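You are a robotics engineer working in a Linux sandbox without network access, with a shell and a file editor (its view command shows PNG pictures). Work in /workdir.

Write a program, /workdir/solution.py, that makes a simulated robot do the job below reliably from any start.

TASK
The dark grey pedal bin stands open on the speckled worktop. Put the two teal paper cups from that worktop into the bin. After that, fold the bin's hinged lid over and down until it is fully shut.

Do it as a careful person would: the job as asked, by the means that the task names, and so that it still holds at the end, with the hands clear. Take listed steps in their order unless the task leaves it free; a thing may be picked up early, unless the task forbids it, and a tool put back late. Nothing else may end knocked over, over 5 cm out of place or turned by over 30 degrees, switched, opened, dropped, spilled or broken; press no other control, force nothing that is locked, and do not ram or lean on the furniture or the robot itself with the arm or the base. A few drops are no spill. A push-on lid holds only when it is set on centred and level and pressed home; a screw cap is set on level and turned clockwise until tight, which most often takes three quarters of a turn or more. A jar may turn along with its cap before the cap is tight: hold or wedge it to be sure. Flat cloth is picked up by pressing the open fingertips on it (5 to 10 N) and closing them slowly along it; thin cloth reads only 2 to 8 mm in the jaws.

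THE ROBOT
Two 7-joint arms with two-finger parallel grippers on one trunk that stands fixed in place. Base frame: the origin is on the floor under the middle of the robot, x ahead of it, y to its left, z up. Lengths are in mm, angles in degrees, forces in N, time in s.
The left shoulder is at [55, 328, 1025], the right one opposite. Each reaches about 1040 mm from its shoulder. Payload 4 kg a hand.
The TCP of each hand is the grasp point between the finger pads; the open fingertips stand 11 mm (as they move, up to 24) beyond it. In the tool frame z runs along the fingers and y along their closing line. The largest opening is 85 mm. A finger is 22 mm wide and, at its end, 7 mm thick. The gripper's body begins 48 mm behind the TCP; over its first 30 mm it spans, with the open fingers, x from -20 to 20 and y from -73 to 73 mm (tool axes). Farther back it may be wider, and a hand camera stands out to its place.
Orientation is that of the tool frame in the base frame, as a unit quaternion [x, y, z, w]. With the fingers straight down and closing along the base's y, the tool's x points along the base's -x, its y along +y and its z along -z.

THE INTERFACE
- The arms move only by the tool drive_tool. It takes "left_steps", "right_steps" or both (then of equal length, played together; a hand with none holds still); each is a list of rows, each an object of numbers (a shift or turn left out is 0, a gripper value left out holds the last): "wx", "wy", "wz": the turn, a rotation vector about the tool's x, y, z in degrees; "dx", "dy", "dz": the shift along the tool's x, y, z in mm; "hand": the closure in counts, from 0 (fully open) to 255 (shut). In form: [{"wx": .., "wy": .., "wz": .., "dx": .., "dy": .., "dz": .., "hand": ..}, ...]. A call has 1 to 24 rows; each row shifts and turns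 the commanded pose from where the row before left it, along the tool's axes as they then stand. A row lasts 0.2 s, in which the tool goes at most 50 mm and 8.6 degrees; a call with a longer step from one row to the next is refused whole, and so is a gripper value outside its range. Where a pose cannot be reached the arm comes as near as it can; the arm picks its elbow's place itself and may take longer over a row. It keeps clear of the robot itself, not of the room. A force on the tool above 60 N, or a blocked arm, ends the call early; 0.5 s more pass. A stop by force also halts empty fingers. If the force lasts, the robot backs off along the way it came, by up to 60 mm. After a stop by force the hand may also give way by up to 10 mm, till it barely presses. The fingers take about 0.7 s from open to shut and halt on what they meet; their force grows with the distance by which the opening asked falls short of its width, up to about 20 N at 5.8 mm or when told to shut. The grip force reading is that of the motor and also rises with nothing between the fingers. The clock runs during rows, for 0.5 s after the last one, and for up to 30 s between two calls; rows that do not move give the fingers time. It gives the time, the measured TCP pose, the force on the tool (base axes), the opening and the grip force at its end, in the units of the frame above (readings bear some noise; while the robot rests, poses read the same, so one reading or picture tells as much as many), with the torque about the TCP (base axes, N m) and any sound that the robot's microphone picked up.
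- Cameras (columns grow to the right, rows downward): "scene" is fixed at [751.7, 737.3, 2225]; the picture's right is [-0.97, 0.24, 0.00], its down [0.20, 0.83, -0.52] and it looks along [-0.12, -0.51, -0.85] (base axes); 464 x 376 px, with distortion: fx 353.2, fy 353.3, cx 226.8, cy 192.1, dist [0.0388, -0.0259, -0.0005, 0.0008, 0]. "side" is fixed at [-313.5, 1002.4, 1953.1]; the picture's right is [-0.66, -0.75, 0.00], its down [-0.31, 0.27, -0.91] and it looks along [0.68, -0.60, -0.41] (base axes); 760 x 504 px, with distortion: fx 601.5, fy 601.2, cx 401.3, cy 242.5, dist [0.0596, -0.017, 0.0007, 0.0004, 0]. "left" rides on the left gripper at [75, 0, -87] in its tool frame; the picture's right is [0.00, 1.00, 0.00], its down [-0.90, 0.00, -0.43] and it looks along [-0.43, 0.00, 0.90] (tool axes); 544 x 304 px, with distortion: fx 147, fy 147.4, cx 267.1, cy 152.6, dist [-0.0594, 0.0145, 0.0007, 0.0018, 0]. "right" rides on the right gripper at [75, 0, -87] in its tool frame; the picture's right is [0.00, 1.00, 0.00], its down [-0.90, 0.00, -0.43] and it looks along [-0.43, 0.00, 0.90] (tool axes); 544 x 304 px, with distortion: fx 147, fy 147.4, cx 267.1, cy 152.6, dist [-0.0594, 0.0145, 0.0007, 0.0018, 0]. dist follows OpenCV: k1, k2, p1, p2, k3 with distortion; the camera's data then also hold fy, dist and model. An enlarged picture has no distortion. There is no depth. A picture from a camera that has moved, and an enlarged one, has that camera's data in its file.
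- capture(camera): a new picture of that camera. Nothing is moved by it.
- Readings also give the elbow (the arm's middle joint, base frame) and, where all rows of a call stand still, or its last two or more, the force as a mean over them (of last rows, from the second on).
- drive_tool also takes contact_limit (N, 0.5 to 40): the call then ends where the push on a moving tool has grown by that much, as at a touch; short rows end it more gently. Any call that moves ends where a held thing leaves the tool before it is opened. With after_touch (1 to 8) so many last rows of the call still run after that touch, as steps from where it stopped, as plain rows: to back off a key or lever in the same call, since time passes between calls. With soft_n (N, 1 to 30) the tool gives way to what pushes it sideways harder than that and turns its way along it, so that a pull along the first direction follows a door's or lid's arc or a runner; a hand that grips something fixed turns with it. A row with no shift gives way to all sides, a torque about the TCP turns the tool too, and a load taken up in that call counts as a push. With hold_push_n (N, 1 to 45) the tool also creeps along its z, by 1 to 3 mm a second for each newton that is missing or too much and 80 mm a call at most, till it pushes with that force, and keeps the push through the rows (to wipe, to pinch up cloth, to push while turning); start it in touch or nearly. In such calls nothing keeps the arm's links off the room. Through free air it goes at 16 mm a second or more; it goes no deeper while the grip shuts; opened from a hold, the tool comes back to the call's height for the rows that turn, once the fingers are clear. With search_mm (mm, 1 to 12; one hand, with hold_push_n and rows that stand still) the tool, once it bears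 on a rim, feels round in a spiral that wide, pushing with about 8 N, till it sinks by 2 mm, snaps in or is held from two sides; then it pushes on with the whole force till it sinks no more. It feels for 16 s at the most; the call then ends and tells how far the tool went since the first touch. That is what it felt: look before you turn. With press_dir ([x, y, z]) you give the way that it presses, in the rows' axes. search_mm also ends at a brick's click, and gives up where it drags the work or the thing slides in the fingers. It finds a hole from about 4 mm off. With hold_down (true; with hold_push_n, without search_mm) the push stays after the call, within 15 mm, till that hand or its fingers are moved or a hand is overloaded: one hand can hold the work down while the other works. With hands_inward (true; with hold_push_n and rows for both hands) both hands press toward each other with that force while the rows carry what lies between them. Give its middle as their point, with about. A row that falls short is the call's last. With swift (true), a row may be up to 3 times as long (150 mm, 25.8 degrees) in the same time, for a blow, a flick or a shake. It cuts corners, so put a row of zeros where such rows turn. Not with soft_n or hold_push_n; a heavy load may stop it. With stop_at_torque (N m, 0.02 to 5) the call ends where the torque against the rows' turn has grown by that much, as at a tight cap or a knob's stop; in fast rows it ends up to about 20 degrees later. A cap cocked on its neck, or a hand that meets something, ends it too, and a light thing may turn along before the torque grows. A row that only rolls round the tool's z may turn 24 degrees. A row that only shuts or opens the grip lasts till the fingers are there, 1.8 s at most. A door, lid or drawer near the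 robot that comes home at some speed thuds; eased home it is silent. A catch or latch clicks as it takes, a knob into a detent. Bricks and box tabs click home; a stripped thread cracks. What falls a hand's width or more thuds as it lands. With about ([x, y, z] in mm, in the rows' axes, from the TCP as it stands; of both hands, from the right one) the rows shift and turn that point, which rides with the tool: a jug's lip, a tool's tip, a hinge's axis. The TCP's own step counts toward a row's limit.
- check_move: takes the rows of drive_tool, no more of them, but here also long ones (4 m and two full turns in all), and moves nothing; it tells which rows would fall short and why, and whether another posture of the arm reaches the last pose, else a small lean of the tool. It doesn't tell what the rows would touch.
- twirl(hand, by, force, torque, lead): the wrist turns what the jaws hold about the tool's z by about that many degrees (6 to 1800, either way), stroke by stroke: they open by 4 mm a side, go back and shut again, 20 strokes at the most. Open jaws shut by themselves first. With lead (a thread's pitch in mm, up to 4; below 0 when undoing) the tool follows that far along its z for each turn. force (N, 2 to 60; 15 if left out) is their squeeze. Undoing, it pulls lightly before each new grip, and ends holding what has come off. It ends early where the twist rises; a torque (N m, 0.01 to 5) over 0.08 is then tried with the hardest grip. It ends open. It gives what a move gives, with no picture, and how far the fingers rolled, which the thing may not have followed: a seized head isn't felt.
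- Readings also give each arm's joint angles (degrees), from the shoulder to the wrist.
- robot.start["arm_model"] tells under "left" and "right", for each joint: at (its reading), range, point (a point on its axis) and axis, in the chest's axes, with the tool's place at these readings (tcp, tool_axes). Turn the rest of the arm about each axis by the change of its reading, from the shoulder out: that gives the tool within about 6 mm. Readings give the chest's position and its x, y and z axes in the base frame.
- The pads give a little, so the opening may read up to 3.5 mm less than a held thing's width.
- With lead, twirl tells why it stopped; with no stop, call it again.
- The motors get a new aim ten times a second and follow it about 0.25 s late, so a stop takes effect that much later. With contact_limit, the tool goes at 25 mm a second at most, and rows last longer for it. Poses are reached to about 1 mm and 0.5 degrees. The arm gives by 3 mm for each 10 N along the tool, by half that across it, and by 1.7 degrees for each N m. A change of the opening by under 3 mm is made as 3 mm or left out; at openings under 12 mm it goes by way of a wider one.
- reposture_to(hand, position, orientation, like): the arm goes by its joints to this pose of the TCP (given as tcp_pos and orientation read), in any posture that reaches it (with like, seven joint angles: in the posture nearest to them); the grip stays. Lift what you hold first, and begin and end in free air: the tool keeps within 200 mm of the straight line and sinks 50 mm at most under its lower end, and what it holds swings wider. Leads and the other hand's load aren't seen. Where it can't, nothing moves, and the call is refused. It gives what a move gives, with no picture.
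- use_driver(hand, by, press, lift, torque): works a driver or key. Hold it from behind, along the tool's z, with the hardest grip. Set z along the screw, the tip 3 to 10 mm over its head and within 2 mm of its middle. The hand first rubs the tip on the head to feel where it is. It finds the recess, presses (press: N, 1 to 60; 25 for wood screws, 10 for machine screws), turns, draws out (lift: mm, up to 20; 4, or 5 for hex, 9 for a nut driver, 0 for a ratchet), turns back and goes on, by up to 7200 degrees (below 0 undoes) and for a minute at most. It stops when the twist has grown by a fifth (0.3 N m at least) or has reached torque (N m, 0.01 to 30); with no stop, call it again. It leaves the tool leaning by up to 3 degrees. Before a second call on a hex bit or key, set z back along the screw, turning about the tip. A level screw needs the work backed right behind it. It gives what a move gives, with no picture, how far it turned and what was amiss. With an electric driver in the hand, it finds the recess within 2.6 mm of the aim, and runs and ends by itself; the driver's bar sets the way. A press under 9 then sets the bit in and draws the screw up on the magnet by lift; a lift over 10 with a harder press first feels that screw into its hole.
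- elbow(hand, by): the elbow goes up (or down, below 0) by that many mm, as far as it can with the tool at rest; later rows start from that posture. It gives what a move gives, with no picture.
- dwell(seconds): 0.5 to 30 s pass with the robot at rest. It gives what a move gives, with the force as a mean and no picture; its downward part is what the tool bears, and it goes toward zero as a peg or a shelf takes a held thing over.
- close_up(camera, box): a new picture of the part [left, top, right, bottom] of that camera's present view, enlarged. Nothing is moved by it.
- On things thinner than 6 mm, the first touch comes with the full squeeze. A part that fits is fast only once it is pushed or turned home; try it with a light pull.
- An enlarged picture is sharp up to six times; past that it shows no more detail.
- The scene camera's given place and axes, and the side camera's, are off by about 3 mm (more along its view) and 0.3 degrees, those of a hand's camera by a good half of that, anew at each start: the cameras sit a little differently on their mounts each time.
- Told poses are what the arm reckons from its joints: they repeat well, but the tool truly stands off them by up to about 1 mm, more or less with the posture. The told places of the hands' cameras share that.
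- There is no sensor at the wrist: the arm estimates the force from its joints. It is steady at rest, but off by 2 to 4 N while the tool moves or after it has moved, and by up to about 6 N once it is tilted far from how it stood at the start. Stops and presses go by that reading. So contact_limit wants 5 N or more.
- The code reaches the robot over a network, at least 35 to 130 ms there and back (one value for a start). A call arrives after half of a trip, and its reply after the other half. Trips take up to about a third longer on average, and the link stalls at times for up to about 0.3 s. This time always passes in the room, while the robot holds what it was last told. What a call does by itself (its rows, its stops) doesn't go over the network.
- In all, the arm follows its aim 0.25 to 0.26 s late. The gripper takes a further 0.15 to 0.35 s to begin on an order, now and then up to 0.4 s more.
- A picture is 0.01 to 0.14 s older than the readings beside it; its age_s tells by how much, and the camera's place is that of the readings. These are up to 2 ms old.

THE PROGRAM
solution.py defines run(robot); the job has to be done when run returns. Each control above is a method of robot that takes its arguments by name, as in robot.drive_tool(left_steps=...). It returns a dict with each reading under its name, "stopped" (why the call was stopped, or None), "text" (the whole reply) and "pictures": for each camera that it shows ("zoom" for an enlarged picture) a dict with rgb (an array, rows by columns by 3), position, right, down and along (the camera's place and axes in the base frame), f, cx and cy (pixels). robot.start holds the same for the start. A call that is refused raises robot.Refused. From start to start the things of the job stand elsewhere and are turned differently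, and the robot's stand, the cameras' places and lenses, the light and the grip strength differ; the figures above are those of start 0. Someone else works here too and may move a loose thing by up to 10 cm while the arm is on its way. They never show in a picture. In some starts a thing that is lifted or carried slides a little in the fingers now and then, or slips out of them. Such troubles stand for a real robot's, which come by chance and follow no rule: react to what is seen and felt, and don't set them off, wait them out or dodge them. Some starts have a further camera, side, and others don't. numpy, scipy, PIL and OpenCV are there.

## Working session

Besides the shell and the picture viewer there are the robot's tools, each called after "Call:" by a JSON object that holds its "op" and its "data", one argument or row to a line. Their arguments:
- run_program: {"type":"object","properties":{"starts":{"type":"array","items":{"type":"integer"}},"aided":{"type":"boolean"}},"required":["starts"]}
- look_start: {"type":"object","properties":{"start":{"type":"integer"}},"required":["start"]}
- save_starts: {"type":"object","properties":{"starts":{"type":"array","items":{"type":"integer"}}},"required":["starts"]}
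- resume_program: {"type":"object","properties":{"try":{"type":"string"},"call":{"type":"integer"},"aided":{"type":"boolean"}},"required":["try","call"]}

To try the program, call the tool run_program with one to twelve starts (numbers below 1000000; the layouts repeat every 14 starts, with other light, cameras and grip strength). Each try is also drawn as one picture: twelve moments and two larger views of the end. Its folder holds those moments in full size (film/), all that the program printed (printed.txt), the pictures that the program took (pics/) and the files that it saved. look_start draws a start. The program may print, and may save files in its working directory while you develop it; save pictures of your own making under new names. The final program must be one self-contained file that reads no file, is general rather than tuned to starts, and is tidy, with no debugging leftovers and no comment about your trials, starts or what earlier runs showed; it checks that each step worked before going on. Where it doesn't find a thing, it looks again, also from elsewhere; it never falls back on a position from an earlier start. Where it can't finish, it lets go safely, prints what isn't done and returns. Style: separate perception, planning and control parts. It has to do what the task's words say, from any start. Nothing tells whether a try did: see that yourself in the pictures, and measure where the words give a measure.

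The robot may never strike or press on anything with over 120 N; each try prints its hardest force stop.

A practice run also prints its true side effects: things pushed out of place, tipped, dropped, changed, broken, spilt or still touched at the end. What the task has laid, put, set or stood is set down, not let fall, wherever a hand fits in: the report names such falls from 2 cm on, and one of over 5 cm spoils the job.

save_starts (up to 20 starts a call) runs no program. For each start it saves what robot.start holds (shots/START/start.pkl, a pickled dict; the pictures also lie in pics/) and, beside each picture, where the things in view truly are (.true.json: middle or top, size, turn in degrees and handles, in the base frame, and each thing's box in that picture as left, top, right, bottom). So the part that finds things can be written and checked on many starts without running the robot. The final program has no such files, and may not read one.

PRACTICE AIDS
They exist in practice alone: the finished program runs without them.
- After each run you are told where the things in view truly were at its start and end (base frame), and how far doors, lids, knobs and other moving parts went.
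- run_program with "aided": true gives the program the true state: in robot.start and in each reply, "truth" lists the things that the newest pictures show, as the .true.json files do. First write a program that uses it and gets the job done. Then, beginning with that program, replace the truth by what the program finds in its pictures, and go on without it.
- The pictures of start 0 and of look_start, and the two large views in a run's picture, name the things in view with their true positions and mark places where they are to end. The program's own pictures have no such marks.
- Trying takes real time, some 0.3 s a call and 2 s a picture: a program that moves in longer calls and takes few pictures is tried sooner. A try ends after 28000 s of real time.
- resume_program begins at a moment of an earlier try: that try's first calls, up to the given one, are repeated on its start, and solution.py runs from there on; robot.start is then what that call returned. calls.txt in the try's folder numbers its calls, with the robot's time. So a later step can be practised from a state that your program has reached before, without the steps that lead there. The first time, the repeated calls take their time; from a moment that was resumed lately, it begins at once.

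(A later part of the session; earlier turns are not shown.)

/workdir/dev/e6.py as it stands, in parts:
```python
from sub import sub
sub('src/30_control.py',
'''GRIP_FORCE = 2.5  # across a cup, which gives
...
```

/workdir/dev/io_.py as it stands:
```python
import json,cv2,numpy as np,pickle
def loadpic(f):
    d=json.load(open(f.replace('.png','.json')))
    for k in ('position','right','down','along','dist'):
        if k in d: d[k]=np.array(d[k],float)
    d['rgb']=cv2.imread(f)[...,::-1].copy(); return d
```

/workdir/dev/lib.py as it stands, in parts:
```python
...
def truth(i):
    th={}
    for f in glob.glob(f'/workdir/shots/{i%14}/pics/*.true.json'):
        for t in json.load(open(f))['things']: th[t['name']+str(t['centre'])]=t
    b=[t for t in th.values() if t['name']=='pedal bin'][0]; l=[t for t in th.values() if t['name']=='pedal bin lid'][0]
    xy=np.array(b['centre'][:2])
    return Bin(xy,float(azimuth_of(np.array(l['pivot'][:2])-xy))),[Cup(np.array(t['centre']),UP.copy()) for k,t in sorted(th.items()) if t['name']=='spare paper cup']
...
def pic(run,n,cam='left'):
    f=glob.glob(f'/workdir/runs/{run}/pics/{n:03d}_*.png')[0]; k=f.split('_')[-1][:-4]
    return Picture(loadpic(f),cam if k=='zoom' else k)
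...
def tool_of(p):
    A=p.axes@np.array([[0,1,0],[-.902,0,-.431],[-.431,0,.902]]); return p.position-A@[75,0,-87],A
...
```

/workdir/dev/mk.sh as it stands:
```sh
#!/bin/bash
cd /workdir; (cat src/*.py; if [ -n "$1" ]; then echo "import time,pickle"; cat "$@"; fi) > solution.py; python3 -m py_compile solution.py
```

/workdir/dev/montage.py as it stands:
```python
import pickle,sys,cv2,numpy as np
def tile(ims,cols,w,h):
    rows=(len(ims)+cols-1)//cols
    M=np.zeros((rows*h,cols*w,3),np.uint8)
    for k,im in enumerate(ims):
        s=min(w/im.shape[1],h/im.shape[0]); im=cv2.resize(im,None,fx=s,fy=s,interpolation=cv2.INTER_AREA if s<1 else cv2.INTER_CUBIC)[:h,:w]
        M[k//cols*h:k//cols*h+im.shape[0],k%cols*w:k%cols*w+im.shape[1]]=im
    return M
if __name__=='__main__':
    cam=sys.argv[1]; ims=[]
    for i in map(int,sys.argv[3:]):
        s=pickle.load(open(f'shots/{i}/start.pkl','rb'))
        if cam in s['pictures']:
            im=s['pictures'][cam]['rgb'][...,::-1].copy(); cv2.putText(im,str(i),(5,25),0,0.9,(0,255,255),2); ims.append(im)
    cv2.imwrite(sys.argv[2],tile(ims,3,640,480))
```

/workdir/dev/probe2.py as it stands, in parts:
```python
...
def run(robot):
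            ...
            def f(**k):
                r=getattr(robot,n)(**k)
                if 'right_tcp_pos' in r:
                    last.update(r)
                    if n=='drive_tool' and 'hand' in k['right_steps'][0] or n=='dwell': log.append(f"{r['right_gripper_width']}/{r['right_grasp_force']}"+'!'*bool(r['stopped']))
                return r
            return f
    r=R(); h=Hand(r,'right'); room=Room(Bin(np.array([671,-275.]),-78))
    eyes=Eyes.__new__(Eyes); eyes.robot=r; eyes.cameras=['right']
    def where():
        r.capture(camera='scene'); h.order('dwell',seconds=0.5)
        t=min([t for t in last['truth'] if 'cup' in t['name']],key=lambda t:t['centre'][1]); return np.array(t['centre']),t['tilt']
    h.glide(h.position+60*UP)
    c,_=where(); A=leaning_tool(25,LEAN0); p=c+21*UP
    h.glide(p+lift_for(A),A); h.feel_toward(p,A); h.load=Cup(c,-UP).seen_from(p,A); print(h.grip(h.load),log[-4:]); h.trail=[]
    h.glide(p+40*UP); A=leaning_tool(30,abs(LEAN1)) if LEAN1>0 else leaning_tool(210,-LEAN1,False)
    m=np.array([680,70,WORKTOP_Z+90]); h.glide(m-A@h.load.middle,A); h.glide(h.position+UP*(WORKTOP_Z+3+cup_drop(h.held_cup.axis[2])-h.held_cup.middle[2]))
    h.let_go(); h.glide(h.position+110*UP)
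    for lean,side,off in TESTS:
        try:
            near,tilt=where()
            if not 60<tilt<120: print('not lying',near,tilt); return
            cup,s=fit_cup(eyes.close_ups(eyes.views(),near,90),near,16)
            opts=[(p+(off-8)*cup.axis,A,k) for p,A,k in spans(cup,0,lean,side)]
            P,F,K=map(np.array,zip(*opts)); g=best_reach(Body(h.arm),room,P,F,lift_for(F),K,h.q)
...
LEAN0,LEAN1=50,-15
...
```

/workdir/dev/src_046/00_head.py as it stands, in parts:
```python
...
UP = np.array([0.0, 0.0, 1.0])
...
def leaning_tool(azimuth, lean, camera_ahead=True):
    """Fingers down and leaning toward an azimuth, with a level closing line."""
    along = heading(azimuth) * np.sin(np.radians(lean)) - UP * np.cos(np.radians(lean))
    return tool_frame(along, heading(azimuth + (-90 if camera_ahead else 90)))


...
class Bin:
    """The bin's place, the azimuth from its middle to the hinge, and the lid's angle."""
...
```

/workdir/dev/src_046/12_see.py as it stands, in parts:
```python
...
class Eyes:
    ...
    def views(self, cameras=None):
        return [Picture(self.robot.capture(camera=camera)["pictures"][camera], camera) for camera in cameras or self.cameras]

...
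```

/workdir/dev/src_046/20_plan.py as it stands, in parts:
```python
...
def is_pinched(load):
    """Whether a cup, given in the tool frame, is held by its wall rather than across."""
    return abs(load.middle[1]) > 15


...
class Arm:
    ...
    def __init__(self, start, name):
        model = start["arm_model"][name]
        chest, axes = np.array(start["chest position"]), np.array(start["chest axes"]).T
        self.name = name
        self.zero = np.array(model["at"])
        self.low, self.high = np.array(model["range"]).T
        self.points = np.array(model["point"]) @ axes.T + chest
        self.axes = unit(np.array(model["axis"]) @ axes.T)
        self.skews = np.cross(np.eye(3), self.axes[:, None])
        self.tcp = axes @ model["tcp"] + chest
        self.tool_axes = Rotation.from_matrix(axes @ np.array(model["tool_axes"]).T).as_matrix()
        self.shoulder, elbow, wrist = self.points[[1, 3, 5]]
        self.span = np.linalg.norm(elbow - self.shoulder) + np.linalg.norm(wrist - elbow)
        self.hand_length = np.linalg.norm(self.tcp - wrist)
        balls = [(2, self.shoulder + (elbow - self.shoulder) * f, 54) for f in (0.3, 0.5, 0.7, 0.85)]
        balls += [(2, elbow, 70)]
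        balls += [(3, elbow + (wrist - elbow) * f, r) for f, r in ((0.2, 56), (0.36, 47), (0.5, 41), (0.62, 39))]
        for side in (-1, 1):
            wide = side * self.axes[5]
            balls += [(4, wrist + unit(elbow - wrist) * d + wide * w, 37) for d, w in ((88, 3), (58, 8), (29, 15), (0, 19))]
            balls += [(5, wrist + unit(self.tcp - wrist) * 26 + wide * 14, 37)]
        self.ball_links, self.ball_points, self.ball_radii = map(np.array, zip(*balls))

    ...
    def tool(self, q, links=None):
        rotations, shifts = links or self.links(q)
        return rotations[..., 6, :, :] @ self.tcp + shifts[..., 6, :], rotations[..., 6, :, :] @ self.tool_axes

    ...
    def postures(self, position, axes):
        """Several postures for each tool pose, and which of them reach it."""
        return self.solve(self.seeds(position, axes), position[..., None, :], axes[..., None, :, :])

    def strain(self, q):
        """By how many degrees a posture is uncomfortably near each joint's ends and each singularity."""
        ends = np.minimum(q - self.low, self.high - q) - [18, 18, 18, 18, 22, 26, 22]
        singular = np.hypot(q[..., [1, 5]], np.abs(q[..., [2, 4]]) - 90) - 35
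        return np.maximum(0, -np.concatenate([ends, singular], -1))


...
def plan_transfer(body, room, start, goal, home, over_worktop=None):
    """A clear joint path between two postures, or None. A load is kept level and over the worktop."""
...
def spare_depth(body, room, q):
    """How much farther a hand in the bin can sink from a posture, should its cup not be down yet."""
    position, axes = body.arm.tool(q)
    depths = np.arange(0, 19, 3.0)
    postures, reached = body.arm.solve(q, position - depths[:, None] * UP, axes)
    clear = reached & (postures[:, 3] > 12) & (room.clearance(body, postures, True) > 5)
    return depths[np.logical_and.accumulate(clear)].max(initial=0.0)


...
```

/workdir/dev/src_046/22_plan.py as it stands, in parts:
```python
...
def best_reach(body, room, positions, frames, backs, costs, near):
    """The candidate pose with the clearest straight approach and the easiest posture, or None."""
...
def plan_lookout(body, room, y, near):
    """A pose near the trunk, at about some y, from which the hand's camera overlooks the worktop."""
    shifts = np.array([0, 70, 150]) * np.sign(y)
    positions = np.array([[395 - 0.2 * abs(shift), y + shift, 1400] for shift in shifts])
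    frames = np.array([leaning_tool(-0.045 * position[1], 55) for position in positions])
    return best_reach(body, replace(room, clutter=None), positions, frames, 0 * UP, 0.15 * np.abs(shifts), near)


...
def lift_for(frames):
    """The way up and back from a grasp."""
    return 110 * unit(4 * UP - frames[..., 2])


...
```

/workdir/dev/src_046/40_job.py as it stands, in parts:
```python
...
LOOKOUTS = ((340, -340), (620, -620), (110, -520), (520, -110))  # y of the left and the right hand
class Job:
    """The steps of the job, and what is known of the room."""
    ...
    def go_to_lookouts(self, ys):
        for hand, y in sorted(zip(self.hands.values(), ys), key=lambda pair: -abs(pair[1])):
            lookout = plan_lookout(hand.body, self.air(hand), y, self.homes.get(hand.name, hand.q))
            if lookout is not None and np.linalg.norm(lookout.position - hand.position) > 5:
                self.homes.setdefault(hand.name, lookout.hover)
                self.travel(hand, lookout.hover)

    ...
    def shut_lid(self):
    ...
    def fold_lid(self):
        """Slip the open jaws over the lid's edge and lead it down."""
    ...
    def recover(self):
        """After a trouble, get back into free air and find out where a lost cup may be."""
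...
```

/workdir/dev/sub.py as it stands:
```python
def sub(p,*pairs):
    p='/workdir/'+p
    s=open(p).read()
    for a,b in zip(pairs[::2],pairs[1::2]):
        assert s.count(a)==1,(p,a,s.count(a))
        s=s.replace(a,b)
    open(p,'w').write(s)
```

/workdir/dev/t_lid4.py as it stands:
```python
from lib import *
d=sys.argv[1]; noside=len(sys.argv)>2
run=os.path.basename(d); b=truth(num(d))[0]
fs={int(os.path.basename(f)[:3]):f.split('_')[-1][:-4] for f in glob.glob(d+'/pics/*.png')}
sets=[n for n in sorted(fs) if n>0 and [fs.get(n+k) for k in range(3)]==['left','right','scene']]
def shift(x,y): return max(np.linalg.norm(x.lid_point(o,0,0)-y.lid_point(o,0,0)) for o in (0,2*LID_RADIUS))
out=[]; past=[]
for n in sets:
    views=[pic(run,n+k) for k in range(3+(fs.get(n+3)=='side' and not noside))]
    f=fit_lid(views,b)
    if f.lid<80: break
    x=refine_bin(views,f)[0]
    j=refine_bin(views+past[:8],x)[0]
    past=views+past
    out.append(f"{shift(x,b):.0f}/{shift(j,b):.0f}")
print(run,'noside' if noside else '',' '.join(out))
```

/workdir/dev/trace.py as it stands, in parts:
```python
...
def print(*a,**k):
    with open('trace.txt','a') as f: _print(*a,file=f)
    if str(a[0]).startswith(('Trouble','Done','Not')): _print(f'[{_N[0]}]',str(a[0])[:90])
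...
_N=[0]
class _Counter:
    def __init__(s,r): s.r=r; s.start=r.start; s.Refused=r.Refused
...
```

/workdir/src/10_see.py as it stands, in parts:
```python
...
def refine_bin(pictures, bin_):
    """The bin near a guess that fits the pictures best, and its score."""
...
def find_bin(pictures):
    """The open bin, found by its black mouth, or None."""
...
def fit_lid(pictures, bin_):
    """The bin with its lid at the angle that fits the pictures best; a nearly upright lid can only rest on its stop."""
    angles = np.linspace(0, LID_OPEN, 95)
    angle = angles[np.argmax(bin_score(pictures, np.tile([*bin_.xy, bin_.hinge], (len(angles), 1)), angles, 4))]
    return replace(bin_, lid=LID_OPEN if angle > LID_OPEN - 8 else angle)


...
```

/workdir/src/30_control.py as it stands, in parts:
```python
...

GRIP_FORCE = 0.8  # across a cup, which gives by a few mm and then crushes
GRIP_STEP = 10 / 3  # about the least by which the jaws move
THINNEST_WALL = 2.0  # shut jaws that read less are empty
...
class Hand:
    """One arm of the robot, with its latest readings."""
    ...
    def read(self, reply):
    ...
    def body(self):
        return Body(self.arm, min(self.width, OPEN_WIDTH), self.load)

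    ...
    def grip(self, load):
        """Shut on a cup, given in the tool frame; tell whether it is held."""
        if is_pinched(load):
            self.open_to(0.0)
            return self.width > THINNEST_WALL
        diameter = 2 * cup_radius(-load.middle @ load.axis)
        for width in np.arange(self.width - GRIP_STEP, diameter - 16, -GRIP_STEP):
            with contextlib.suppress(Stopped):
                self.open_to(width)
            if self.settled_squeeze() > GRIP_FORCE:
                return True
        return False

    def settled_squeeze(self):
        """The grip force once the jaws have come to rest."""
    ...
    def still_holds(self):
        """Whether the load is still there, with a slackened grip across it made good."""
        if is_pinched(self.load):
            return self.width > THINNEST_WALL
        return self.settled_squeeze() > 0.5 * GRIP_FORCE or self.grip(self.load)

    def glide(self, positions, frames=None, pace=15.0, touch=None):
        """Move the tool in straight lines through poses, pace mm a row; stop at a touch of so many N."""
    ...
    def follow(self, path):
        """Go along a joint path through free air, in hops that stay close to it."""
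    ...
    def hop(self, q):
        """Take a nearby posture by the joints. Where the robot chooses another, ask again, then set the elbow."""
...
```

```bash
cd /workdir; sed -i 's/^LEAN0,LEAN1=.*/LEAN0,LEAN1=58,4/; s/m=np.array(\[680,70/m=np.array([665,45/' dev/probe2.py; python3 - <<'E'
s=open('/workdir/dev/probe2.py').read()
s=s.replace("h.glide(m-A@h.load.middle,A);","qs,ok=h.arm.postures(m-A@h.load.middle,A); q=min(qs[ok],key=lambda q:np.abs(q-h.q).sum()+h.arm.strain(q).sum()*5); h.follow(plan_transfer(h.body,room,h.q,q,h.q,lambda p:100+0*p[...,0]));")
open('/workdir/dev/probe2.py','w').write(s)
E
dev/mk.sh dev/probe2.py
```

```text
(no output)
```

Call:
{"op": "resume_program", "data": {
  "try": "065_start7022",
  "call": 200,
  "aided": true
}}

```text
start 7022: the program crashed; ended at 345 s after 24 calls; force stops 0; side effects: spare cup is still touched; picture: runs/071_start7022/film.png
truly, at the start (base frame, mm): spare paper cup middle [838.0, 302.0, 949.0], turned -82.0 degrees; pedal bin middle [671.0, -275.0, 1082.0], turned -168.0 degrees; spare paper cup middle [665.0, 345.0, 949.0], turned 158.0 degrees; pedal bin lid middle [702.0, -420.0, 1384.0], turned to 94.0 degrees (shut 0.0, open 94.0); pedal middle [640.0, -128.0, 949.0], turned to -0.0 degrees (shut 0.0, open 6.0)
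truly, at the end (base frame, mm): spare paper cup middle [838.0, 302.0, 949.0], turned -82.0 degrees; pedal bin middle [671.0, -275.0, 1082.0], turned -168.0 degrees; spare paper cup middle [639.0, -17.0, 990.0], turned 153.0 degrees; pedal bin lid middle [702.0, -420.0, 1384.0], turned to 94.0 degrees (shut 0.0, open 94.0); pedal middle [640.0, -128.0, 949.0], turned to -0.0 degrees (shut 0.0, open 6.0); spirit level middle [958.0, 117.0, 936.0], turned -90.0 degrees
truly, parts that move: pedal bin lid turns from 0 (shut) to 94 (open) degrees: 94 at the start, 94 to 94 on the way, 94 at the end; pedal turns from 0 (shut) to 6 (open) degrees: -0 at the start, -0 to -0 on the way, -0 at the end
True ['59.2/0.0', '59.2/0.2', '55.5/1.0', '55.5/1.0']
Traceback (most recent call last):
  File "solution.py", line 1790, in run
    m=np.array([665,45,WORKTOP_Z+90]); qs,ok=h.arm.postures(m-A@h.load.middle,A); q=min(qs[ok],key=lambda q:np.abs(q-h.q).sum()+h.arm.strain(q).sum()*5); h.follow(plan_transfer(h.body,room,h.q,q,h.q,lambda p:100+0*p[...,0])); h.glide(h.position+UP*(WORKTOP_Z+3+cup_drop(h.held_cup.axis[2])-h.held_cup.middle[2]))
                                                                                    ~~~^^^^^^^^^^^^^^^^^^^^^^^^^^^^^^^^^^^^^^^^^^^^^^^^^^^^^^^^^^^^^^^^^
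ValueError: min() iterable argument is empty
```

```bash
cd /workdir; python3 - <<'E'
s=open('/workdir/dev/probe2.py').read()
s=s.replace("'right","'left").replace("m=np.array([665,45","m=np.array([670,170")
s=s.replace("    h.glide(h.position+60*UP)\n","    o=Hand(r,'right'); o.glide(o.position+60*UP); o.follow(plan_transfer(o.body,room,o.q,plan_lookout(o.body,room,-520,o.q).hover,o.q))\n")
s=s.replace("'hand' in k['left_steps'][0]","'hand' in k.get('left_steps',[{}])[0]")
s=s.replace("A=leaning_tool(25,LEAN0); p=c+21*UP\n    h.glide(p+lift_for(A),A);","A=leaning_tool(-25,LEAN0); p=c+21*UP\n    h.follow(plan_transfer(h.body,room,h.q,best_reach(h.body,room,p[None],A[None],lift_for(A[None]),0,h.q).hover,h.q));")
s=s.replace("leaning_tool(30,abs(LEAN1))","leaning_tool(-15,abs(LEAN1))")
open('/workdir/dev/probe2.py','w').write(s)
E
grep -n "arm_model" src/*.py | head -3; dev/mk.sh dev/probe2.py
```

```text
src/20_plan.py:50:        model = start["arm_model"][name]
```

Call:
{"op": "resume_program", "data": {
  "try": "065_start7022",
  "call": 200,
  "aided": true
}}

```text
start 7022: the program crashed; ended at 358 s after 32 calls; force stops 0; side effects: none; picture: runs/072_start7022/film.png
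truly, at the start (base frame, mm): spare paper cup middle [838.0, 302.0, 949.0], turned -82.0 degrees; pedal bin middle [671.0, -275.0, 1082.0], turned -168.0 degrees; spare paper cup middle [665.0, 345.0, 949.0], turned 158.0 degrees; pedal bin lid middle [702.0, -420.0, 1384.0], turned to 94.0 degrees (shut 0.0, open 94.0); pedal middle [640.0, -128.0, 949.0], turned to -0.0 degrees (shut 0.0, open 6.0)
truly, at the end (base frame, mm): spare paper cup middle [838.0, 302.0, 949.0], turned -82.0 degrees; pedal bin middle [671.0, -275.0, 1082.0], turned -168.0 degrees; spare paper cup middle [674.0, 7.0, 949.0], turned 158.0 degrees; pedal bin lid middle [702.0, -420.0, 1384.0], turned to 94.0 degrees (shut 0.0, open 94.0); pedal middle [640.0, -128.0, 949.0], turned to -0.0 degrees (shut 0.0, open 6.0); spirit level middle [958.0, 117.0, 936.0], turned -90.0 degrees
truly, parts that move: pedal bin lid turns from 0 (shut) to 94 (open) degrees: 94 at the start, 94 to 94 on the way, 94 at the end; pedal turns from 0 (shut) to 6 (open) degrees: -0 at the start, -0 to -0 on the way, -0 at the end
True ['59.2/0.1', '59.2/0.1', '55.5/1.5', '55.5/0.9']
Traceback (most recent call last):
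  File "solution.py", line 1790, in run
    m=np.array([670,170,WORKTOP_Z+90]); qs,ok=h.arm.postures(m-A@h.load.middle,A); q=min(qs[ok],key=lambda q:np.abs(q-h.q).sum()+h.arm.strain(q).sum()*5); h.follow(plan_transfer(h.body,room,h.q,q,h.q,lambda p:100+0*p[...,0])); h.glide(h.position+UP*(WORKTOP_Z+3+cup_drop(h.held_cup.axis[2])-h.held_cup.middle[2]))
                                                                                                                                                           ~~~~~~~~^^^^^^^^^^^^^^^^^^^^^^^^^^^^^^^^^^^^^^^^^^^^^^^^^^^^^^^^^^^^^^
  File "solution.py", line 1453, in follow
    self.hop(path[ahead])
    ~~~~~~~~^^^^^^^^^^^^^
  File "solution.py", line 1463, in hop
    self.order("reposture_to", hand=self.name, position=position.tolist(), like=q.tolist(),
    ~~~~~~~~~~^^^^^^^^^^^^^^^^^^^^^^^^^^^^^^^^^^^^^^^^^^^^^^^^^^^^^^^^^^^^^^^^^^^^^^^^^^^^^
  File "solution.py", line 1350, in order
    self.read(getattr(self.robot, control)(**arguments))
    ~~~~~~~~~^^^^^^^^^^^^^^^^^^^^^^^^^^^^^^^^^^^^^^^^^^^
  File "solution.py", line 1338, in read
    raise Stopped(f"the {self.name} arm stopped: {reply['stopped']}")
<run_path>.Stopped: the left arm stopped: stopped (left hand): the held thing left the tool; the commanded pose is now the measured one
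```

```bash
cd /workdir; cat > dev/griplog.py <<'E'
_ss=Hand.settled_squeeze
def ss(h):
    a=(h.width,h.squeeze); r=_ss(h)
    if h.width<68: print(f'[{_N[0]}]   jaws {a} {h.width} {r:.1f}')
    return r
Hand.settled_squeeze=ss
E
dev/mk.sh dev/trace.py dev/griplog.py dev/topple.py
```

```text
(no output)
```

Call:
{"op": "run_program", "data": {
  "starts": [7028,7009,7011,7016,7003,4208],
  "aided": true
}}

```text
start 7028: the program ran to its end; ended at 198 s after 119 calls; force stops 0; side effects: none; picture: runs/073_start7028/film.png
truly, at the start (base frame, mm): spare paper cup middle [593.0, 364.0, 949.0], turned 87.0 degrees; pedal bin middle [685.0, 99.0, 1082.0], turned -19.0 degrees; spare paper cup middle [831.0, 493.0, 949.0], turned 9.0 degrees; pedal bin lid middle [734.0, 239.0, 1384.0], turned to 94.0 degrees (shut 0.0, open 94.0); pedal middle [636.0, -43.0, 949.0], turned to -0.0 degrees (shut 0.0, open 6.0)
truly, at the end (base frame, mm): spare paper cup middle [593.0, 364.0, 949.0], turned 87.0 degrees; pedal bin middle [685.0, 99.0, 1082.0], turned -19.0 degrees; spare paper cup middle [698.0, 137.0, 973.0], turned 51.0 degrees; pedal bin lid middle [734.0, 239.0, 1384.0], turned to 94.0 degrees (shut 0.0, open 94.0); pedal middle [636.0, -43.0, 949.0], turned to -0.0 degrees (shut 0.0, open 6.0)
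truly, parts that move: pedal bin lid turns from 0 (shut) to 94 (open) degrees: 94 at the start, 94 to 94 on the way, 94 at the end; pedal turns from 0 (shut) to 6 (open) degrees: -0 at the start, -0 to -0 on the way, -0 at the end; top right studio unit drawer slides from 0 (shut) to 475 (open) mm: 0 at the start, 0 to 0 on the way, 0 at the end; second right studio unit drawer slides from 0 (shut) to 475 (open) mm: 0 at the start, 0 to 0 on the way, 0 at the end
[119] Done

start 7009: the program ran to its end; ended at 190 s after 109 calls; force stops 0; side effects: none; picture: runs/073_start7009/film.png
truly, at the start (base frame, mm): spare paper cup middle [649.0, 667.0, 949.0], turned -117.0 degrees; pedal bin middle [680.0, 130.0, 1082.0], turned -11.0 degrees; spare paper cup middle [653.0, 433.0, 949.0], turned 78.0 degrees; pedal bin lid middle [707.0, 275.0, 1384.0], turned to 94.0 degrees (shut 0.0, open 94.0)
truly, at the end (base frame, mm): spare paper cup middle [649.0, 667.0, 949.0], turned -117.0 degrees; pedal bin middle [680.0, 130.0, 1082.0], turned -11.0 degrees; spare paper cup middle [703.0, 96.0, 973.0], turned -6.0 degrees; pedal bin lid middle [707.0, 275.0, 1384.0], turned to 94.0 degrees (shut 0.0, open 94.0); pedal middle [653.0, -17.0, 949.0], turned to -0.0 degrees (shut 0.0, open 6.0)
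truly, parts that move: pedal bin lid turns from 0 (shut) to 94 (open) degrees: 94 at the start, 94 to 94 on the way, 94 at the end; pedal turns from 0 (shut) to 6 (open) degrees: -0 at the start, -0 to -0 on the way, -0 at the end; top right studio unit drawer slides from 0 (shut) to 475 (open) mm: 0 at the start, 0 to 0 on the way, 0 at the end; second right studio unit drawer slides from 0 (shut) to 475 (open) mm: 0 at the start, 0 to 0 on the way, 0 at the end
[109] Done

start 7011: the program ran to its end; ended at 505 s after 340 calls; force stops 0; side effects: none; picture: runs/073_start7011/film.png
truly, at the start (base frame, mm): spare paper cup middle [845.0, 292.0, 949.0], turned -80.0 degrees; pedal bin middle [673.0, -117.0, 1082.0], turned 0.0 degrees; spare paper cup middle [817.0, 127.0, 949.0], turned -1.0 degrees; pedal bin lid middle [672.0, 31.0, 1384.0], turned to 94.0 degrees (shut 0.0, open 94.0); pedal middle [674.0, -267.0, 949.0], turned to -0.0 degrees (shut 0.0, open 6.0)
truly, at the end (base frame, mm): spare paper cup middle [845.0, 292.0, 949.0], turned -80.0 degrees; pedal bin middle [673.0, -117.0, 1082.0], turned 0.0 degrees; spare paper cup middle [618.0, -102.0, 973.0], turned 34.0 degrees; pedal bin lid middle [672.0, 31.0, 1384.0], turned to 94.0 degrees (shut 0.0, open 94.0); pedal middle [674.0, -267.0, 949.0], turned to -0.0 degrees (shut 0.0, open 6.0)
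truly, parts that move: pedal bin lid turns from 0 (shut) to 94 (open) degrees: 94 at the start, 94 to 94 on the way, 94 at the end; pedal turns from 0 (shut) to 6 (open) degrees: -0 at the start, -0 to -0 on the way, -0 at the end; top right studio unit drawer slides from 0 (shut) to 475 (open) mm: 0 at the start, 0 to 0 on the way, 0 at the end; left studio unit cupboard door turns from 0 (shut) to 94 (open) degrees: 0 at the start, 0 to 0 on the way, 0 at the end
[94] Trouble: the left arm stopped: stopped in row 11 (left hand): the held thing left the tool
[167] Trouble: the left arm stopped: stopped in row 4 (left hand): the held thing left the tool;
[235] Trouble: the left arm stopped: stopped in row 1 (left hand): the held thing left the tool;
[340] Done

start 7016: the program ran to its end; ended at 275 s after 159 calls; force stops 0; side effects: none; picture: runs/073_start7016/film.png
truly, at the start (base frame, mm): spare paper cup middle [599.0, 459.0, 949.0], turned 108.0 degrees; pedal bin middle [630.0, -126.0, 1082.0], turned 0.0 degrees; spare paper cup middle [945.0, 206.0, 949.0], turned -52.0 degrees; pedal bin lid middle [631.0, 22.0, 1384.0], turned to 94.0 degrees (shut 0.0, open 94.0); pedal middle [629.0, -276.0, 949.0], turned to -0.0 degrees (shut 0.0, open 6.0)
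truly, at the end (base frame, mm): spare paper cup middle [617.0, -88.0, 973.0], turned 48.0 degrees; pedal bin middle [630.0, -126.0, 1082.0], turned -1.0 degrees; spare paper cup middle [945.0, 206.0, 949.0], turned -52.0 degrees; pedal bin lid middle [631.0, 22.0, 1384.0], turned to 94.0 degrees (shut 0.0, open 94.0); pedal middle [629.0, -276.0, 949.0], turned to -0.0 degrees (shut 0.0, open 6.0)
truly, parts that move: pedal bin lid turns from 0 (shut) to 94 (open) degrees: 94 at the start, 94 to 94 on the way, 94 at the end; pedal turns from 0 (shut) to 6 (open) degrees: -0 at the start, -0 to -0 on the way, -0 at the end; top right studio unit drawer slides from 0 (shut) to 475 (open) mm: 0 at the start, 0 to 0 on the way, 0 at the end; second right studio unit drawer slides from 0 (shut) to 475 (open) mm: 0 at the start, 0 to 0 on the way, 0 at the end
[159] Done

start 7003: the program ran to its end; ended at 270 s after 164 calls; force stops 0; side effects: none; picture: runs/073_start7003/film.png
truly, at the start (base frame, mm): spare paper cup middle [685.0, 165.0, 949.0], turned -28.0 degrees; pedal bin middle [638.0, -127.0, 1082.0], turned 0.0 degrees; spare paper cup middle [871.0, 369.0, 949.0], turned 90.0 degrees; pedal bin lid middle [637.0, 21.0, 1384.0], turned to 94.0 degrees (shut 0.0, open 94.0); pedal middle [639.0, -277.0, 949.0], turned to -0.0 degrees (shut 0.0, open 6.0)
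truly, at the end (base frame, mm): spare paper cup middle [685.0, 165.0, 949.0], turned -28.0 degrees; pedal bin middle [638.0, -127.0, 1082.0], turned 0.0 degrees; spare paper cup middle [672.0, -149.0, 973.0], turned 147.0 degrees; pedal bin lid middle [637.0, 21.0, 1384.0], turned to 94.0 degrees (shut 0.0, open 94.0); pedal middle [639.0, -277.0, 949.0], turned to -0.0 degrees (shut 0.0, open 6.0)
truly, parts that move: pedal bin lid turns from 0 (shut) to 94 (open) degrees: 94 at the start, 94 to 94 on the way, 94 at the end; pedal turns from 0 (shut) to 6 (open) degrees: -0 at the start, -0 to -0 on the way, -0 at the end; top right studio unit drawer slides from 0 (shut) to 475 (open) mm: 0 at the start, 0 to 0 on the way, 0 at the end; second right studio unit drawer slides from 0 (shut) to 475 (open) mm: 0 at the start, 0 to 0 on the way, 0 at the end
[164] Done

start 4208: the program ran to its end; ended at 192 s after 129 calls; force stops 0; side effects: none; picture: runs/073_start4208/film.png
truly, at the start (base frame, mm): spare paper cup middle [838.0, 302.0, 949.0], turned -82.0 degrees; pedal bin middle [671.0, -275.0, 1082.0], turned -168.0 degrees; spare paper cup middle [665.0, 345.0, 949.0], turned 158.0 degrees; pedal bin lid middle [702.0, -420.0, 1384.0], turned to 94.0 degrees (shut 0.0, open 94.0); pedal middle [640.0, -128.0, 949.0], turned to -0.0 degrees (shut 0.0, open 6.0)
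truly, at the end (base frame, mm): spare paper cup middle [838.0, 302.0, 949.0], turned -82.0 degrees; pedal bin middle [671.0, -275.0, 1082.0], turned -168.0 degrees; spare paper cup middle [653.0, -318.0, 964.0], turned 165.0 degrees; pedal bin lid middle [702.0, -420.0, 1384.0], turned to 94.0 degrees (shut 0.0, open 94.0); pedal middle [640.0, -128.0, 949.0], turned to -0.0 degrees (shut 0.0, open 6.0)
truly, parts that move: pedal bin lid turns from 0 (shut) to 94 (open) degrees: 94 at the start, 94 to 94 on the way, 94 at the end; pedal turns from 0 (shut) to 6 (open) degrees: -0 at the start, -0 to -0 on the way, -0 at the end; top right studio unit drawer slides from 0 (shut) to 475 (open) mm: 0 at the start, 0 to 0 on the way, 0 at the end; second right studio unit drawer slides from 0 (shut) to 475 (open) mm: 0 at the start, 0 to 0 on the way, 0 at the end
[129] Done
```

```bash
cd /workdir; for s in 7028 7009 7016 7003 4208 7011; do echo "== $s"; sed -n '/tipped at/,$p' runs/073_start$s/trace.txt | grep -v "hop x\|look_at_cup\|look_at_bin\|still_holds\|(6[3-9]\.[0-9], 0\.[012]) " | sed 's/ [0-9.]*s / /; s/bin \[[^]]*\] [-0-9.]* //' | cut -c1-110 | tr '\n' ';' | fold -w 240; echo; done
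```

```text
== 7028
tipped at [823.5 491. ];[74] survey cups [[830.1, 519.0, 1.0], [594.7, 364.4, 1.0]];[74] route left lean 31 cost 11 spot None;[87] grip w 7.7 f 21.5;[90] fit_held_cup [3.  0.  0.4] 0deg;[90] lowering_for clr 14.7 fall 3.3 tilt 14;[103] lowe
ring_for clr 14.7 fall 3.3 tilt 14;[111] set_down [ 706.1  110.8 1019.1] cup bottom 935.2 f 22.0;[119] cups_in_bin [[700.0, 137.0, 1.0]];Done real 322;
== 7009
tipped at [648.3 430.2];[66] survey cups [[651.9, 663.9, 1.0], [616.3, 417.6, 1.0]];[66] route left lean 19 cost 7 spot None;[77] grip w 6.9 f 35.6;[80] fit_held_cup [ 2.1 -0.   2.2] 3deg;[80] lowering_for clr 15.1 fall 2.8 tilt 8;[93] lowe
ring_for clr 15.2 fall 2.7 tilt 8;[101] set_down [ 706.5  119.5 1013.7] cup bottom 931.5 f 35.6;[109] cups_in_bin [[706.0, 95.0, 1.0]];Done real 323;
== 7016
tipped at [591.8 457.3];[65] survey cups [[943.2, 207.6, 1.0], [595.4, 467.4, 1.0]];[65] route left lean 21 cost 7 spot [530. 140.];[76] grip w 7.0 f 23.3;[79] fit_held_cup [ 0.3  0.  -2.1] 5deg;[86] set_down [539.9 170.7 984.9] cup bottom 
912.5 f 23.8;put [529.6 141.2 951.5] [0.0, -0.0, 1.0];[106] survey cups [[942.7, 207.6, 1.0], [534.2, 138.1, 1.0]];[106] route right lean 19 cost 9 spot None;[119] grip w 6.7 f 22.7;[122] lowering_for clr 22.2 fall 2.2 tilt 9;[139] lowering
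_for clr 22.1 fall 2.2 tilt 8;[149] set_down [ 627.7 -109.5 1013.7] cup bottom 933.1 f 23.9;[159] cups_in_bin [[617.0, -87.0, 1.0]];Done real 466;
== 7003
tipped at [860.4 373.5];[68] survey cups [[872.3, 338.9, 1.0], [687.2, 165.5, 1.0]];[68] route left lean 40 cost 12 spot [610. 240.];[81] grip w 8.7 f 43.6;[84] fit_held_cup [ 5.6  0.  -3.3] 0deg;[93] set_down [619.7 268.6 989.5] cup bottom
 915.9 f 43.8;put [610.7 239.2 955.1] [-0.0, 0.01, 1.0];[112] survey cups [[608.9, 238.6, 1.0], [687.3, 165.4, 1.0]];[112] route right lean 31 cost 13 spot None;[125] grip w 8.0 f 43.9;[128] lowering_for clr 15.0 fall 2.8 tilt 12;[145] lowe
ring_for clr 15.0 fall 2.8 tilt 12;[154] set_down [ 671.7 -122.5 1016.8] cup bottom 933.0 f 44.3;[164] cups_in_bin [[671.0, -150.0, 1.0]];Done real 442;
== 4208
tipped at [652.9 332.2];[76] survey cups [[836.2, 303.0, 1.0], [678.6, 335.9, 1.0]];[76] route right lean 50 cost 16 spot None;[91] grip w 8.8 f 36.9;[94] fit_held_cup [ 4.3  0.  -4.7] 1deg;[94] lowering_for clr 13.4 fall 4.4 tilt 23;[109] 
lowering_for clr 13.4 fall 4.5 tilt 23;[118] set_down [ 668.  -295.1 1010.3] cup bottom 939.4 f 37.3;[129] cups_in_bin [[654.0, -315.0, 0.1]];Done real 283;
== 7011
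tipped at [800.9 122. ];[69] survey cups [[847.2, 289.8, 1.0], [914.8, 26.5, 0.1]];[69] route left lean 50 cost 27 spot [670. 130.];[93]   jaws (65.6, 1.0) 65.6 1.1;[93] grip w 65.6 f 1.3;Trouble: the left arm stopped: stopped in row 11 (le
ft hand): the held thing left the tool; the commanded pose;[97]   jaws (62.4, 0.0) 62.4 0.1;[99]   jaws (59.2, 0.1) 59.2 0.1;[101]   jaws (55.2, 0.0) 55.2 0.0;[103]   jaws (52.0, 0.2) 52.0 0.1;[105]   jaws (49.2, 0.1) 49.2 0.1;[107]   jaws 
(45.2, 0.0) 45.2 0.0;[107] grip w 45.2 f 0.0;[121] cups_in_bin [];[142] survey cups [[847.1, 289.3, 1.0], [924.0, 25.1, 0.1]];[142] route left lean 50 cost 27 spot [670. 130.];[166]   jaws (65.6, 1.1) 65.6 1.1;[166] grip w 65.6 f 1.0;Troubl
e: the left arm stopped: stopped in row 4 (left hand): the held thing left the tool; the commanded pose ;[170]   jaws (62.0, 0.1) 62.0 0.1;[172]   jaws (59.2, 0.1) 59.2 0.1;[175]   jaws (56.0, 2.0) 55.6 0.7;[178]   jaws (53.2, 2.7) 52.4 1.7
;[178] grip w 52.4 f 1.8;[180]   jaws (52.4, 1.3) 52.4 1.7;[182] fit_held_cup [-6.3  0.  27.3] 18deg;[190]   jaws (52.4, 1.6) 52.4 1.9;[193] set_down [670.2 133.4 973.6] cup bottom 914.5 f 4.7;put [670.3 133.2 944.5] [0.26, -0.95, 0.15];[21
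1] survey cups [[847.2, 289.5, 1.0], [669.1, 142.5, 0.1]];[211] route left lean 50 cost 15 spot [660. 110.];[234]   jaws (63.2, 15.8) 66.0 0.9;[234] grip w 66.0 f 0.9;Trouble: the left arm stopped: stopped in row 1 (left hand): the held thi
ng left the tool; the commanded pose ;[236]   jaws (66.0, 1.4) 66.0 1.0;[238]   jaws (66.0, 0.8) 66.0 0.7;[248]   jaws (66.0, 1.3) 66.0 1.3;[251] set_down [659.4 115.7 940.4] cup bottom 909.9 f 0.7;put [659.4 111.7 949. ] [0.0, 0.0, -1.0];[
270] survey cups [[847.3, 289.8, 1.0], [660.3, 108.2, -1.0]];[270] route right lean 30 cost 13 spot None;[296]   jaws (62.0, 0.0) 62.0 0.1;[298]   jaws (59.2, 0.2) 59.2 0.2;[303]   jaws (61.6, 0.0) 56.4 1.3;[303] grip w 56.4 f 1.1;[305]   j
aws (56.0, 1.0) 56.0 0.9;[307] lowering_for clr 13.5 fall 3.9 tilt 23;[322]   jaws (56.0, 1.1) 56.0 1.1;[324] lowering_for clr 13.7 fall 3.8 tilt 23;[332] set_down [ 643.9 -102.5  997.9] cup bottom 928.6 f 1.9;[340] cups_in_bin [[624.0, -10
2.0, -1.0]];Done real 775;
```

```bash
cd /workdir/dev; cat > e7.py <<'E'
from sub import sub
sub('src/30_control.py',
'''GRIP_FORCE = 0.8  # across a cup, which gives by a few mm and then crushes
''','''GRIP_FORCE = ([58.5, 62.0], [0.7, 2.5])  # across a cup, by the opening: its wall gives, but its narrower foot does not
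''',
'''            if self.settled_squeeze() > GRIP_FORCE:
''','''            if self.settled_squeeze() > np.interp(self.width, *GRIP_FORCE):
''',
'''> 0.5 * GRIP_FORCE or''','''> 0.6 * np.interp(self.width, *GRIP_FORCE) or''')
sub('src/20_plan.py',
'''    depths = np.arange(0, 19, 3.0)
''','''    depths = np.arange(0, 19 if is_pinched(body.load) else 7, 3.0)
''')
E
PYTHONPATH=.:$PYTHONPATH python3 e7.py; cd ..; cat > dev/calls.py <<'E'
import itertools,sys
L=[l.split() for l in open(f'/workdir/runs/{sys.argv[1]}/calls.txt')]
ab={'reposture_to':'R','capture':'c','close_up':'z','drive_tool':'D','dwell':'w','elbow':'E'}
print(' '.join(f"{g[0][0]}{ab[k]}{len(g)}" for k,g in ((k,list(g)) for k,g in itertools.groupby(L,key=lambda l:l[3]))))
E
python3 dev/calls.py 065_start7001; cd dev; PYTHONPATH=.:$PYTHONPATH python3 t_lid4.py ../runs/065_start7013
```

```text
1R14 15c4 19z9 28R5 33c1 34z1 35D1 36c1 37z1 38D4 42c1 43z1 44R10 54c1 55z1 56D4 60R6 66c4 70z8 78R5 83c1 84z1 85D1 86c1 87z1 88D4 92c1 93z1 94R15 109c5 114z1 115R3 118D9 127R3 130c1 131z1 132R10 142c4 146z9 155R5 160c1 161z1 162D1 163c1 164z1 165D4 169c1 170z1 171R6 177c1 178z1 179D4 183R4 187c4 191z9 200R7 207c1 208z1 209D1 210c1 211z1 212D4 216c1 217z1 218R12 230c5 235z1 236R3 239D10 249R2 251c1 252z1 253R9 262c4 266D1 267R13 280c4 284R13 297c4 301R13 314c4 318R13 331c4 335R13 348c4 352R13 365c4 369R13 382c4 386R13 399c4 403R13 416c4 420R13 433c4 437R13 450c4 454R13 467c4 471R13 484c4 488R3 491c4 495D5 500c4 504D1 505R2 507E1 508R2 510D2 512R3 515c4
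065_start7013  3/3 10/11 3/12 11/12 13/13 3/12 8/16 9/9
```

```bash
cd /workdir; cat > dev/lidonly.py <<'E'
def run(robot):
    r=_Counter(robot); job=Job.__new__(Job)
    start=robot.start
    start.setdefault('pictures',{}).update({c:None for c in ('left','right','scene','side')})
    job.__init__(r); job.bin=find_bin(job.eyes.views()); job.counted=2; job.homes={n:h.q for n,h in job.hands.items()}
    for k in range(3):
        try:
            job.recover(); job.shut_lid(); print('Done'); return
        except Trouble as t: print('Trouble',t)
_pt=plan_transfer
def plan_transfer(body,room,a,b,*k):
    p=_pt(body,room,a,b,*k); print('transfer',body.arm.name,a,'->',b,body.arm.tool(b)[0]); return p
E
dev/mk.sh dev/trace.py dev/lidonly.py
```

```text
(no output)
```

Call:
{"op": "resume_program", "data": {
  "try": "065_start7001",
  "call": 261,
  "aided": true
}}

```text
start 7001: the program ran to its end; ended at 545 s after 48 calls; force stops 0; side effects: none; picture: runs/074_start7001/film.png
truly, at the start (base frame, mm): spare paper cup middle [925.0, 264.0, 949.0], turned -137.0 degrees; pedal bin middle [659.0, -89.0, 1082.0], turned -138.0 degrees; spare paper cup middle [846.0, 177.0, 949.0], turned -5.0 degrees; pedal bin lid middle [759.0, -198.0, 1384.0], turned to 94.0 degrees (shut 0.0, open 94.0); pedal middle [558.0, 22.0, 949.0], turned to -0.0 degrees (shut 0.0, open 6.0)
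truly, at the end (base frame, mm): pedal bin middle [659.0, -89.0, 1082.0], turned -137.0 degrees; pedal bin lid middle [659.0, -88.0, 1273.0], turned to -0.0 degrees (shut 0.0, open 94.0)
truly, parts that move: pedal bin lid turns from 0 (shut) to 94 (open) degrees: 94 at the start, -0 to 94 on the way, -0 at the end; pedal turns from 0 (shut) to 6 (open) degrees: -0 at the start, -0 to -0 on the way, -0 at the end; top right studio unit drawer slides from 0 (shut) to 475 (open) mm: 0 at the start, 0 to 0 on the way, 0 at the end
[48] Done
```

```bash
cd /workdir; cut -c1-200 runs/074_start7001/trace.txt; awk '$1>=264 && $1<=300 {printf "%s:%s ", $1,$2}' runs/065_start7001/calls.txt; echo; cd dev; cat > t_f2.py <<'E'
from lib import *
run='065_start7001'
fs={int(os.path.basename(f)[:3]):f.split('_')[-1][:-4] for f in glob.glob(f'/workdir/runs/{run}/pics/*.png')}
sets=[n for n in sorted(fs) if n>280 and [fs.get(n+k) for k in range(3)]==['left','right','scene']]
b=truth(7001)[0]
for n in sets[:4]+sets[-5:]:
    v=[pic(run,n+k) for k in range(4)]; x=refine_bin(v,fit_lid(v,b))[0]
    print(n,tool_of(v[0])[0],tool_of(v[1])[0],x.xy,round(x.hinge,1),x.lid)
E
PYTHONPATH=.:$PYTHONPATH python3 t_f2.py
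```

```text
[8] look_at_bin 2.0s [658.4 -86.9] -47.5 lid 94
[8] plan_folding 8.5s right 33
transfer right [ 65.5 -35.5  21.7  81.1  34.   78.5 -15.9] -> [ -70.7   66.4 -121.5   89.3   23.5   22.7   41.7] [ 608.5 -326.  1412.8]
[18]  hop x3 [ -64.9   61.3 -120.7   90.9   25.3   24.5   41.2] got [ -65.4   60.5 -119.6   90.6   21.1   24.3   44.8]
[23] look_at_bin 2.8s [658.1 -87.5] -47.0 lid 94
[27] ['heard: thud']
[31] look_at_bin 2.9s [660.8 -88.7] -47.0 lid 1
transfer right [ -76.5   60.6 -117.6  119.    55.8    2.3   71.7] -> [  -9.6   38.9 -105.8   35.    63.    87.3    0.1] [ 626.4  -68.7 1392.4]
transfer right [ -8.8  37.  -98.4  32.9  56.1  86.6   2.3] -> [ 68.6 -36.1  21.3  81.1  36.9  80.1 -18.3] [ 395. -340. 1400.]
[48] look_at_bin 2.6s [659.3 -87.2] -47.0 lid 1
Done
264:453.9 265:454.0 266:468.0 267:470.3 268:471.9 269:473.2 270:478.8 271:479.6 272:480.4 273:482.2 274:483.6 275:485.8 276:487.7 277:489.8 278:491.9 279:493.3 280:493.4 281:493.5 282:493.6 283:493.7 284:510.6 285:512.2 286:513.5 287:519.1 288:519.9 289:520.7 290:522.3 291:524.1 292:526.3 293:528.2 294:530.3 295:532.3 296:533.5 297:533.5 298:533.7 299:533.8 300:533.9 
297 [ 394.3  340.3 1400.2] [ 394.1 -340.8 1399.3] [658.1 -86.6] -47.5 94.0
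316 [ 394.3  340.3 1400.2] [ 394.4 -340.2 1399.5] [658.4 -86.6] -47.5 94.0
334 [ 394.3  340.3 1400.2] [ 394.3 -340.2 1398.9] [658.4 -86.6] -47.5 94.0
352 [ 394.2  340.2 1400.2] [ 394.6 -340.1 1398.8] [658.4 -86.6] -47.5 94.0
510 [ 394.3  340.2 1400.2] [ 395.1 -340.1 1399.3] [658.4 -86.6] -47.5 94.0
527 [ 394.3  340.2 1400.2] [ 394.8 -340.7 1399.6] [658.1 -86.6] -47.5 94.0
534 [ 394.4  340.4 1400.2] [ 634.1 -307.1 1492.6] [658.4 -87.5] -47.2 94.0
543 [ 394.3  340.3 1400.2] [ 479.4 -120.  1305.5] [661.1 -86.9] -47.6 1.0
558 [ 394.2  340.2 1400.2] [ 394.9 -340.6 1399.3] [658.7 -86.6] -47.6 1.0
```

```bash
cd /workdir/dev; cat > e8.py <<'E'
from sub import sub
sub('src/20_plan.py',
'''        self.low, self.high = np.array(model["range"]).T
''','''        self.low, self.high = np.array(model["range"]).T
        self.shunned = np.zeros((0, 7))  # postures that the robot would not take
''',
'''        """By how many degrees a posture is uncomfortably near each joint's ends and each singularity."""
''','''        """By how many degrees a posture is uncomfortably near each joint's ends, singularity and shunned posture."""
''',
'''        return np.maximum(0, -np.concatenate([ends, singular], -1))
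''','''        shunned = np.linalg.norm(q[..., None, :] - self.shunned, axis=-1) - 50
        return np.maximum(0, -np.concatenate([ends, singular, shunned], -1))
''')
sub('src/30_control.py',
'''            self.hop(path[ahead])
            here = ahead
''','''            try:
                self.hop(path[ahead])
            except Trouble as trouble:
                if not isinstance(trouble, Stopped):
                    self.arm.shunned = np.vstack([self.arm.shunned, path[ahead]])
                raise
            here = ahead
''')
E
PYTHONPATH=.:$PYTHONPATH python3 e8.py; cd ..; python3 - <<'E'
s=open('/workdir/dev/lidonly.py').read()
s=s.replace("job.recover(); job.shut_lid();","job.recover(); job.go_to_lookouts(LOOKOUTS[0]); job.bin=Bin(np.array([658.4,-86.6]),-47.5); job.fold_lid();").replace("range(3)","range(5)")
s=s.replace("job.bin=find_bin(job.eyes.views());","job.bin=Bin(np.array([658.4,-86.6]),-47.5);")
open('/workdir/dev/lidonly.py','w').write(s)
E
dev/mk.sh dev/trace.py dev/lidonly.py
```

```text
(no output)
```

Call:
{"op": "resume_program", "data": {
  "try": "065_start7001",
  "call": 261,
  "aided": true
}}

```text
start 7001: the program ran to its end; ended at 500 s after 17 calls; force stops 0; side effects: none; picture: runs/075_start7001/film.png
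truly, at the start (base frame, mm): spare paper cup middle [925.0, 264.0, 949.0], turned -137.0 degrees; pedal bin middle [659.0, -89.0, 1082.0], turned -138.0 degrees; spare paper cup middle [846.0, 177.0, 949.0], turned -5.0 degrees; pedal bin lid middle [759.0, -198.0, 1384.0], turned to 94.0 degrees (shut 0.0, open 94.0); pedal middle [558.0, 22.0, 949.0], turned to -0.0 degrees (shut 0.0, open 6.0)
truly, at the end (base frame, mm): pedal bin middle [659.0, -89.0, 1082.0], turned -138.0 degrees; pedal bin lid middle [658.0, -88.0, 1273.0], turned to -0.0 degrees (shut 0.0, open 94.0); pedal middle [558.0, 22.0, 949.0], turned to -0.0 degrees (shut 0.0, open 6.0)
truly, parts that move: pedal bin lid turns from 0 (shut) to 94 (open) degrees: 94 at the start, -0 to 94 on the way, -0 at the end; pedal turns from 0 (shut) to 6 (open) degrees: -0 at the start, -0 to -0 on the way, -0 at the end
[17] Done
```

```bash
cd /workdir; cut -c1-200 runs/075_start7001/trace.txt
```

```text
[0] plan_folding 12.8s right 31
transfer right [ 65.5 -35.5  21.7  81.1  34.   78.5 -15.9] -> [126.  -47.6  43.3  55.2  63.8  70.9   4.8] [ 634.2 -306.5 1493.6]
[8] look_at_bin 2.9s [658.4 -87.5] -47.4 lid 94
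[12] ['heard: thud']
[17] look_at_bin 3.1s [661.1 -88.1] -47.4 lid 1
Done
```

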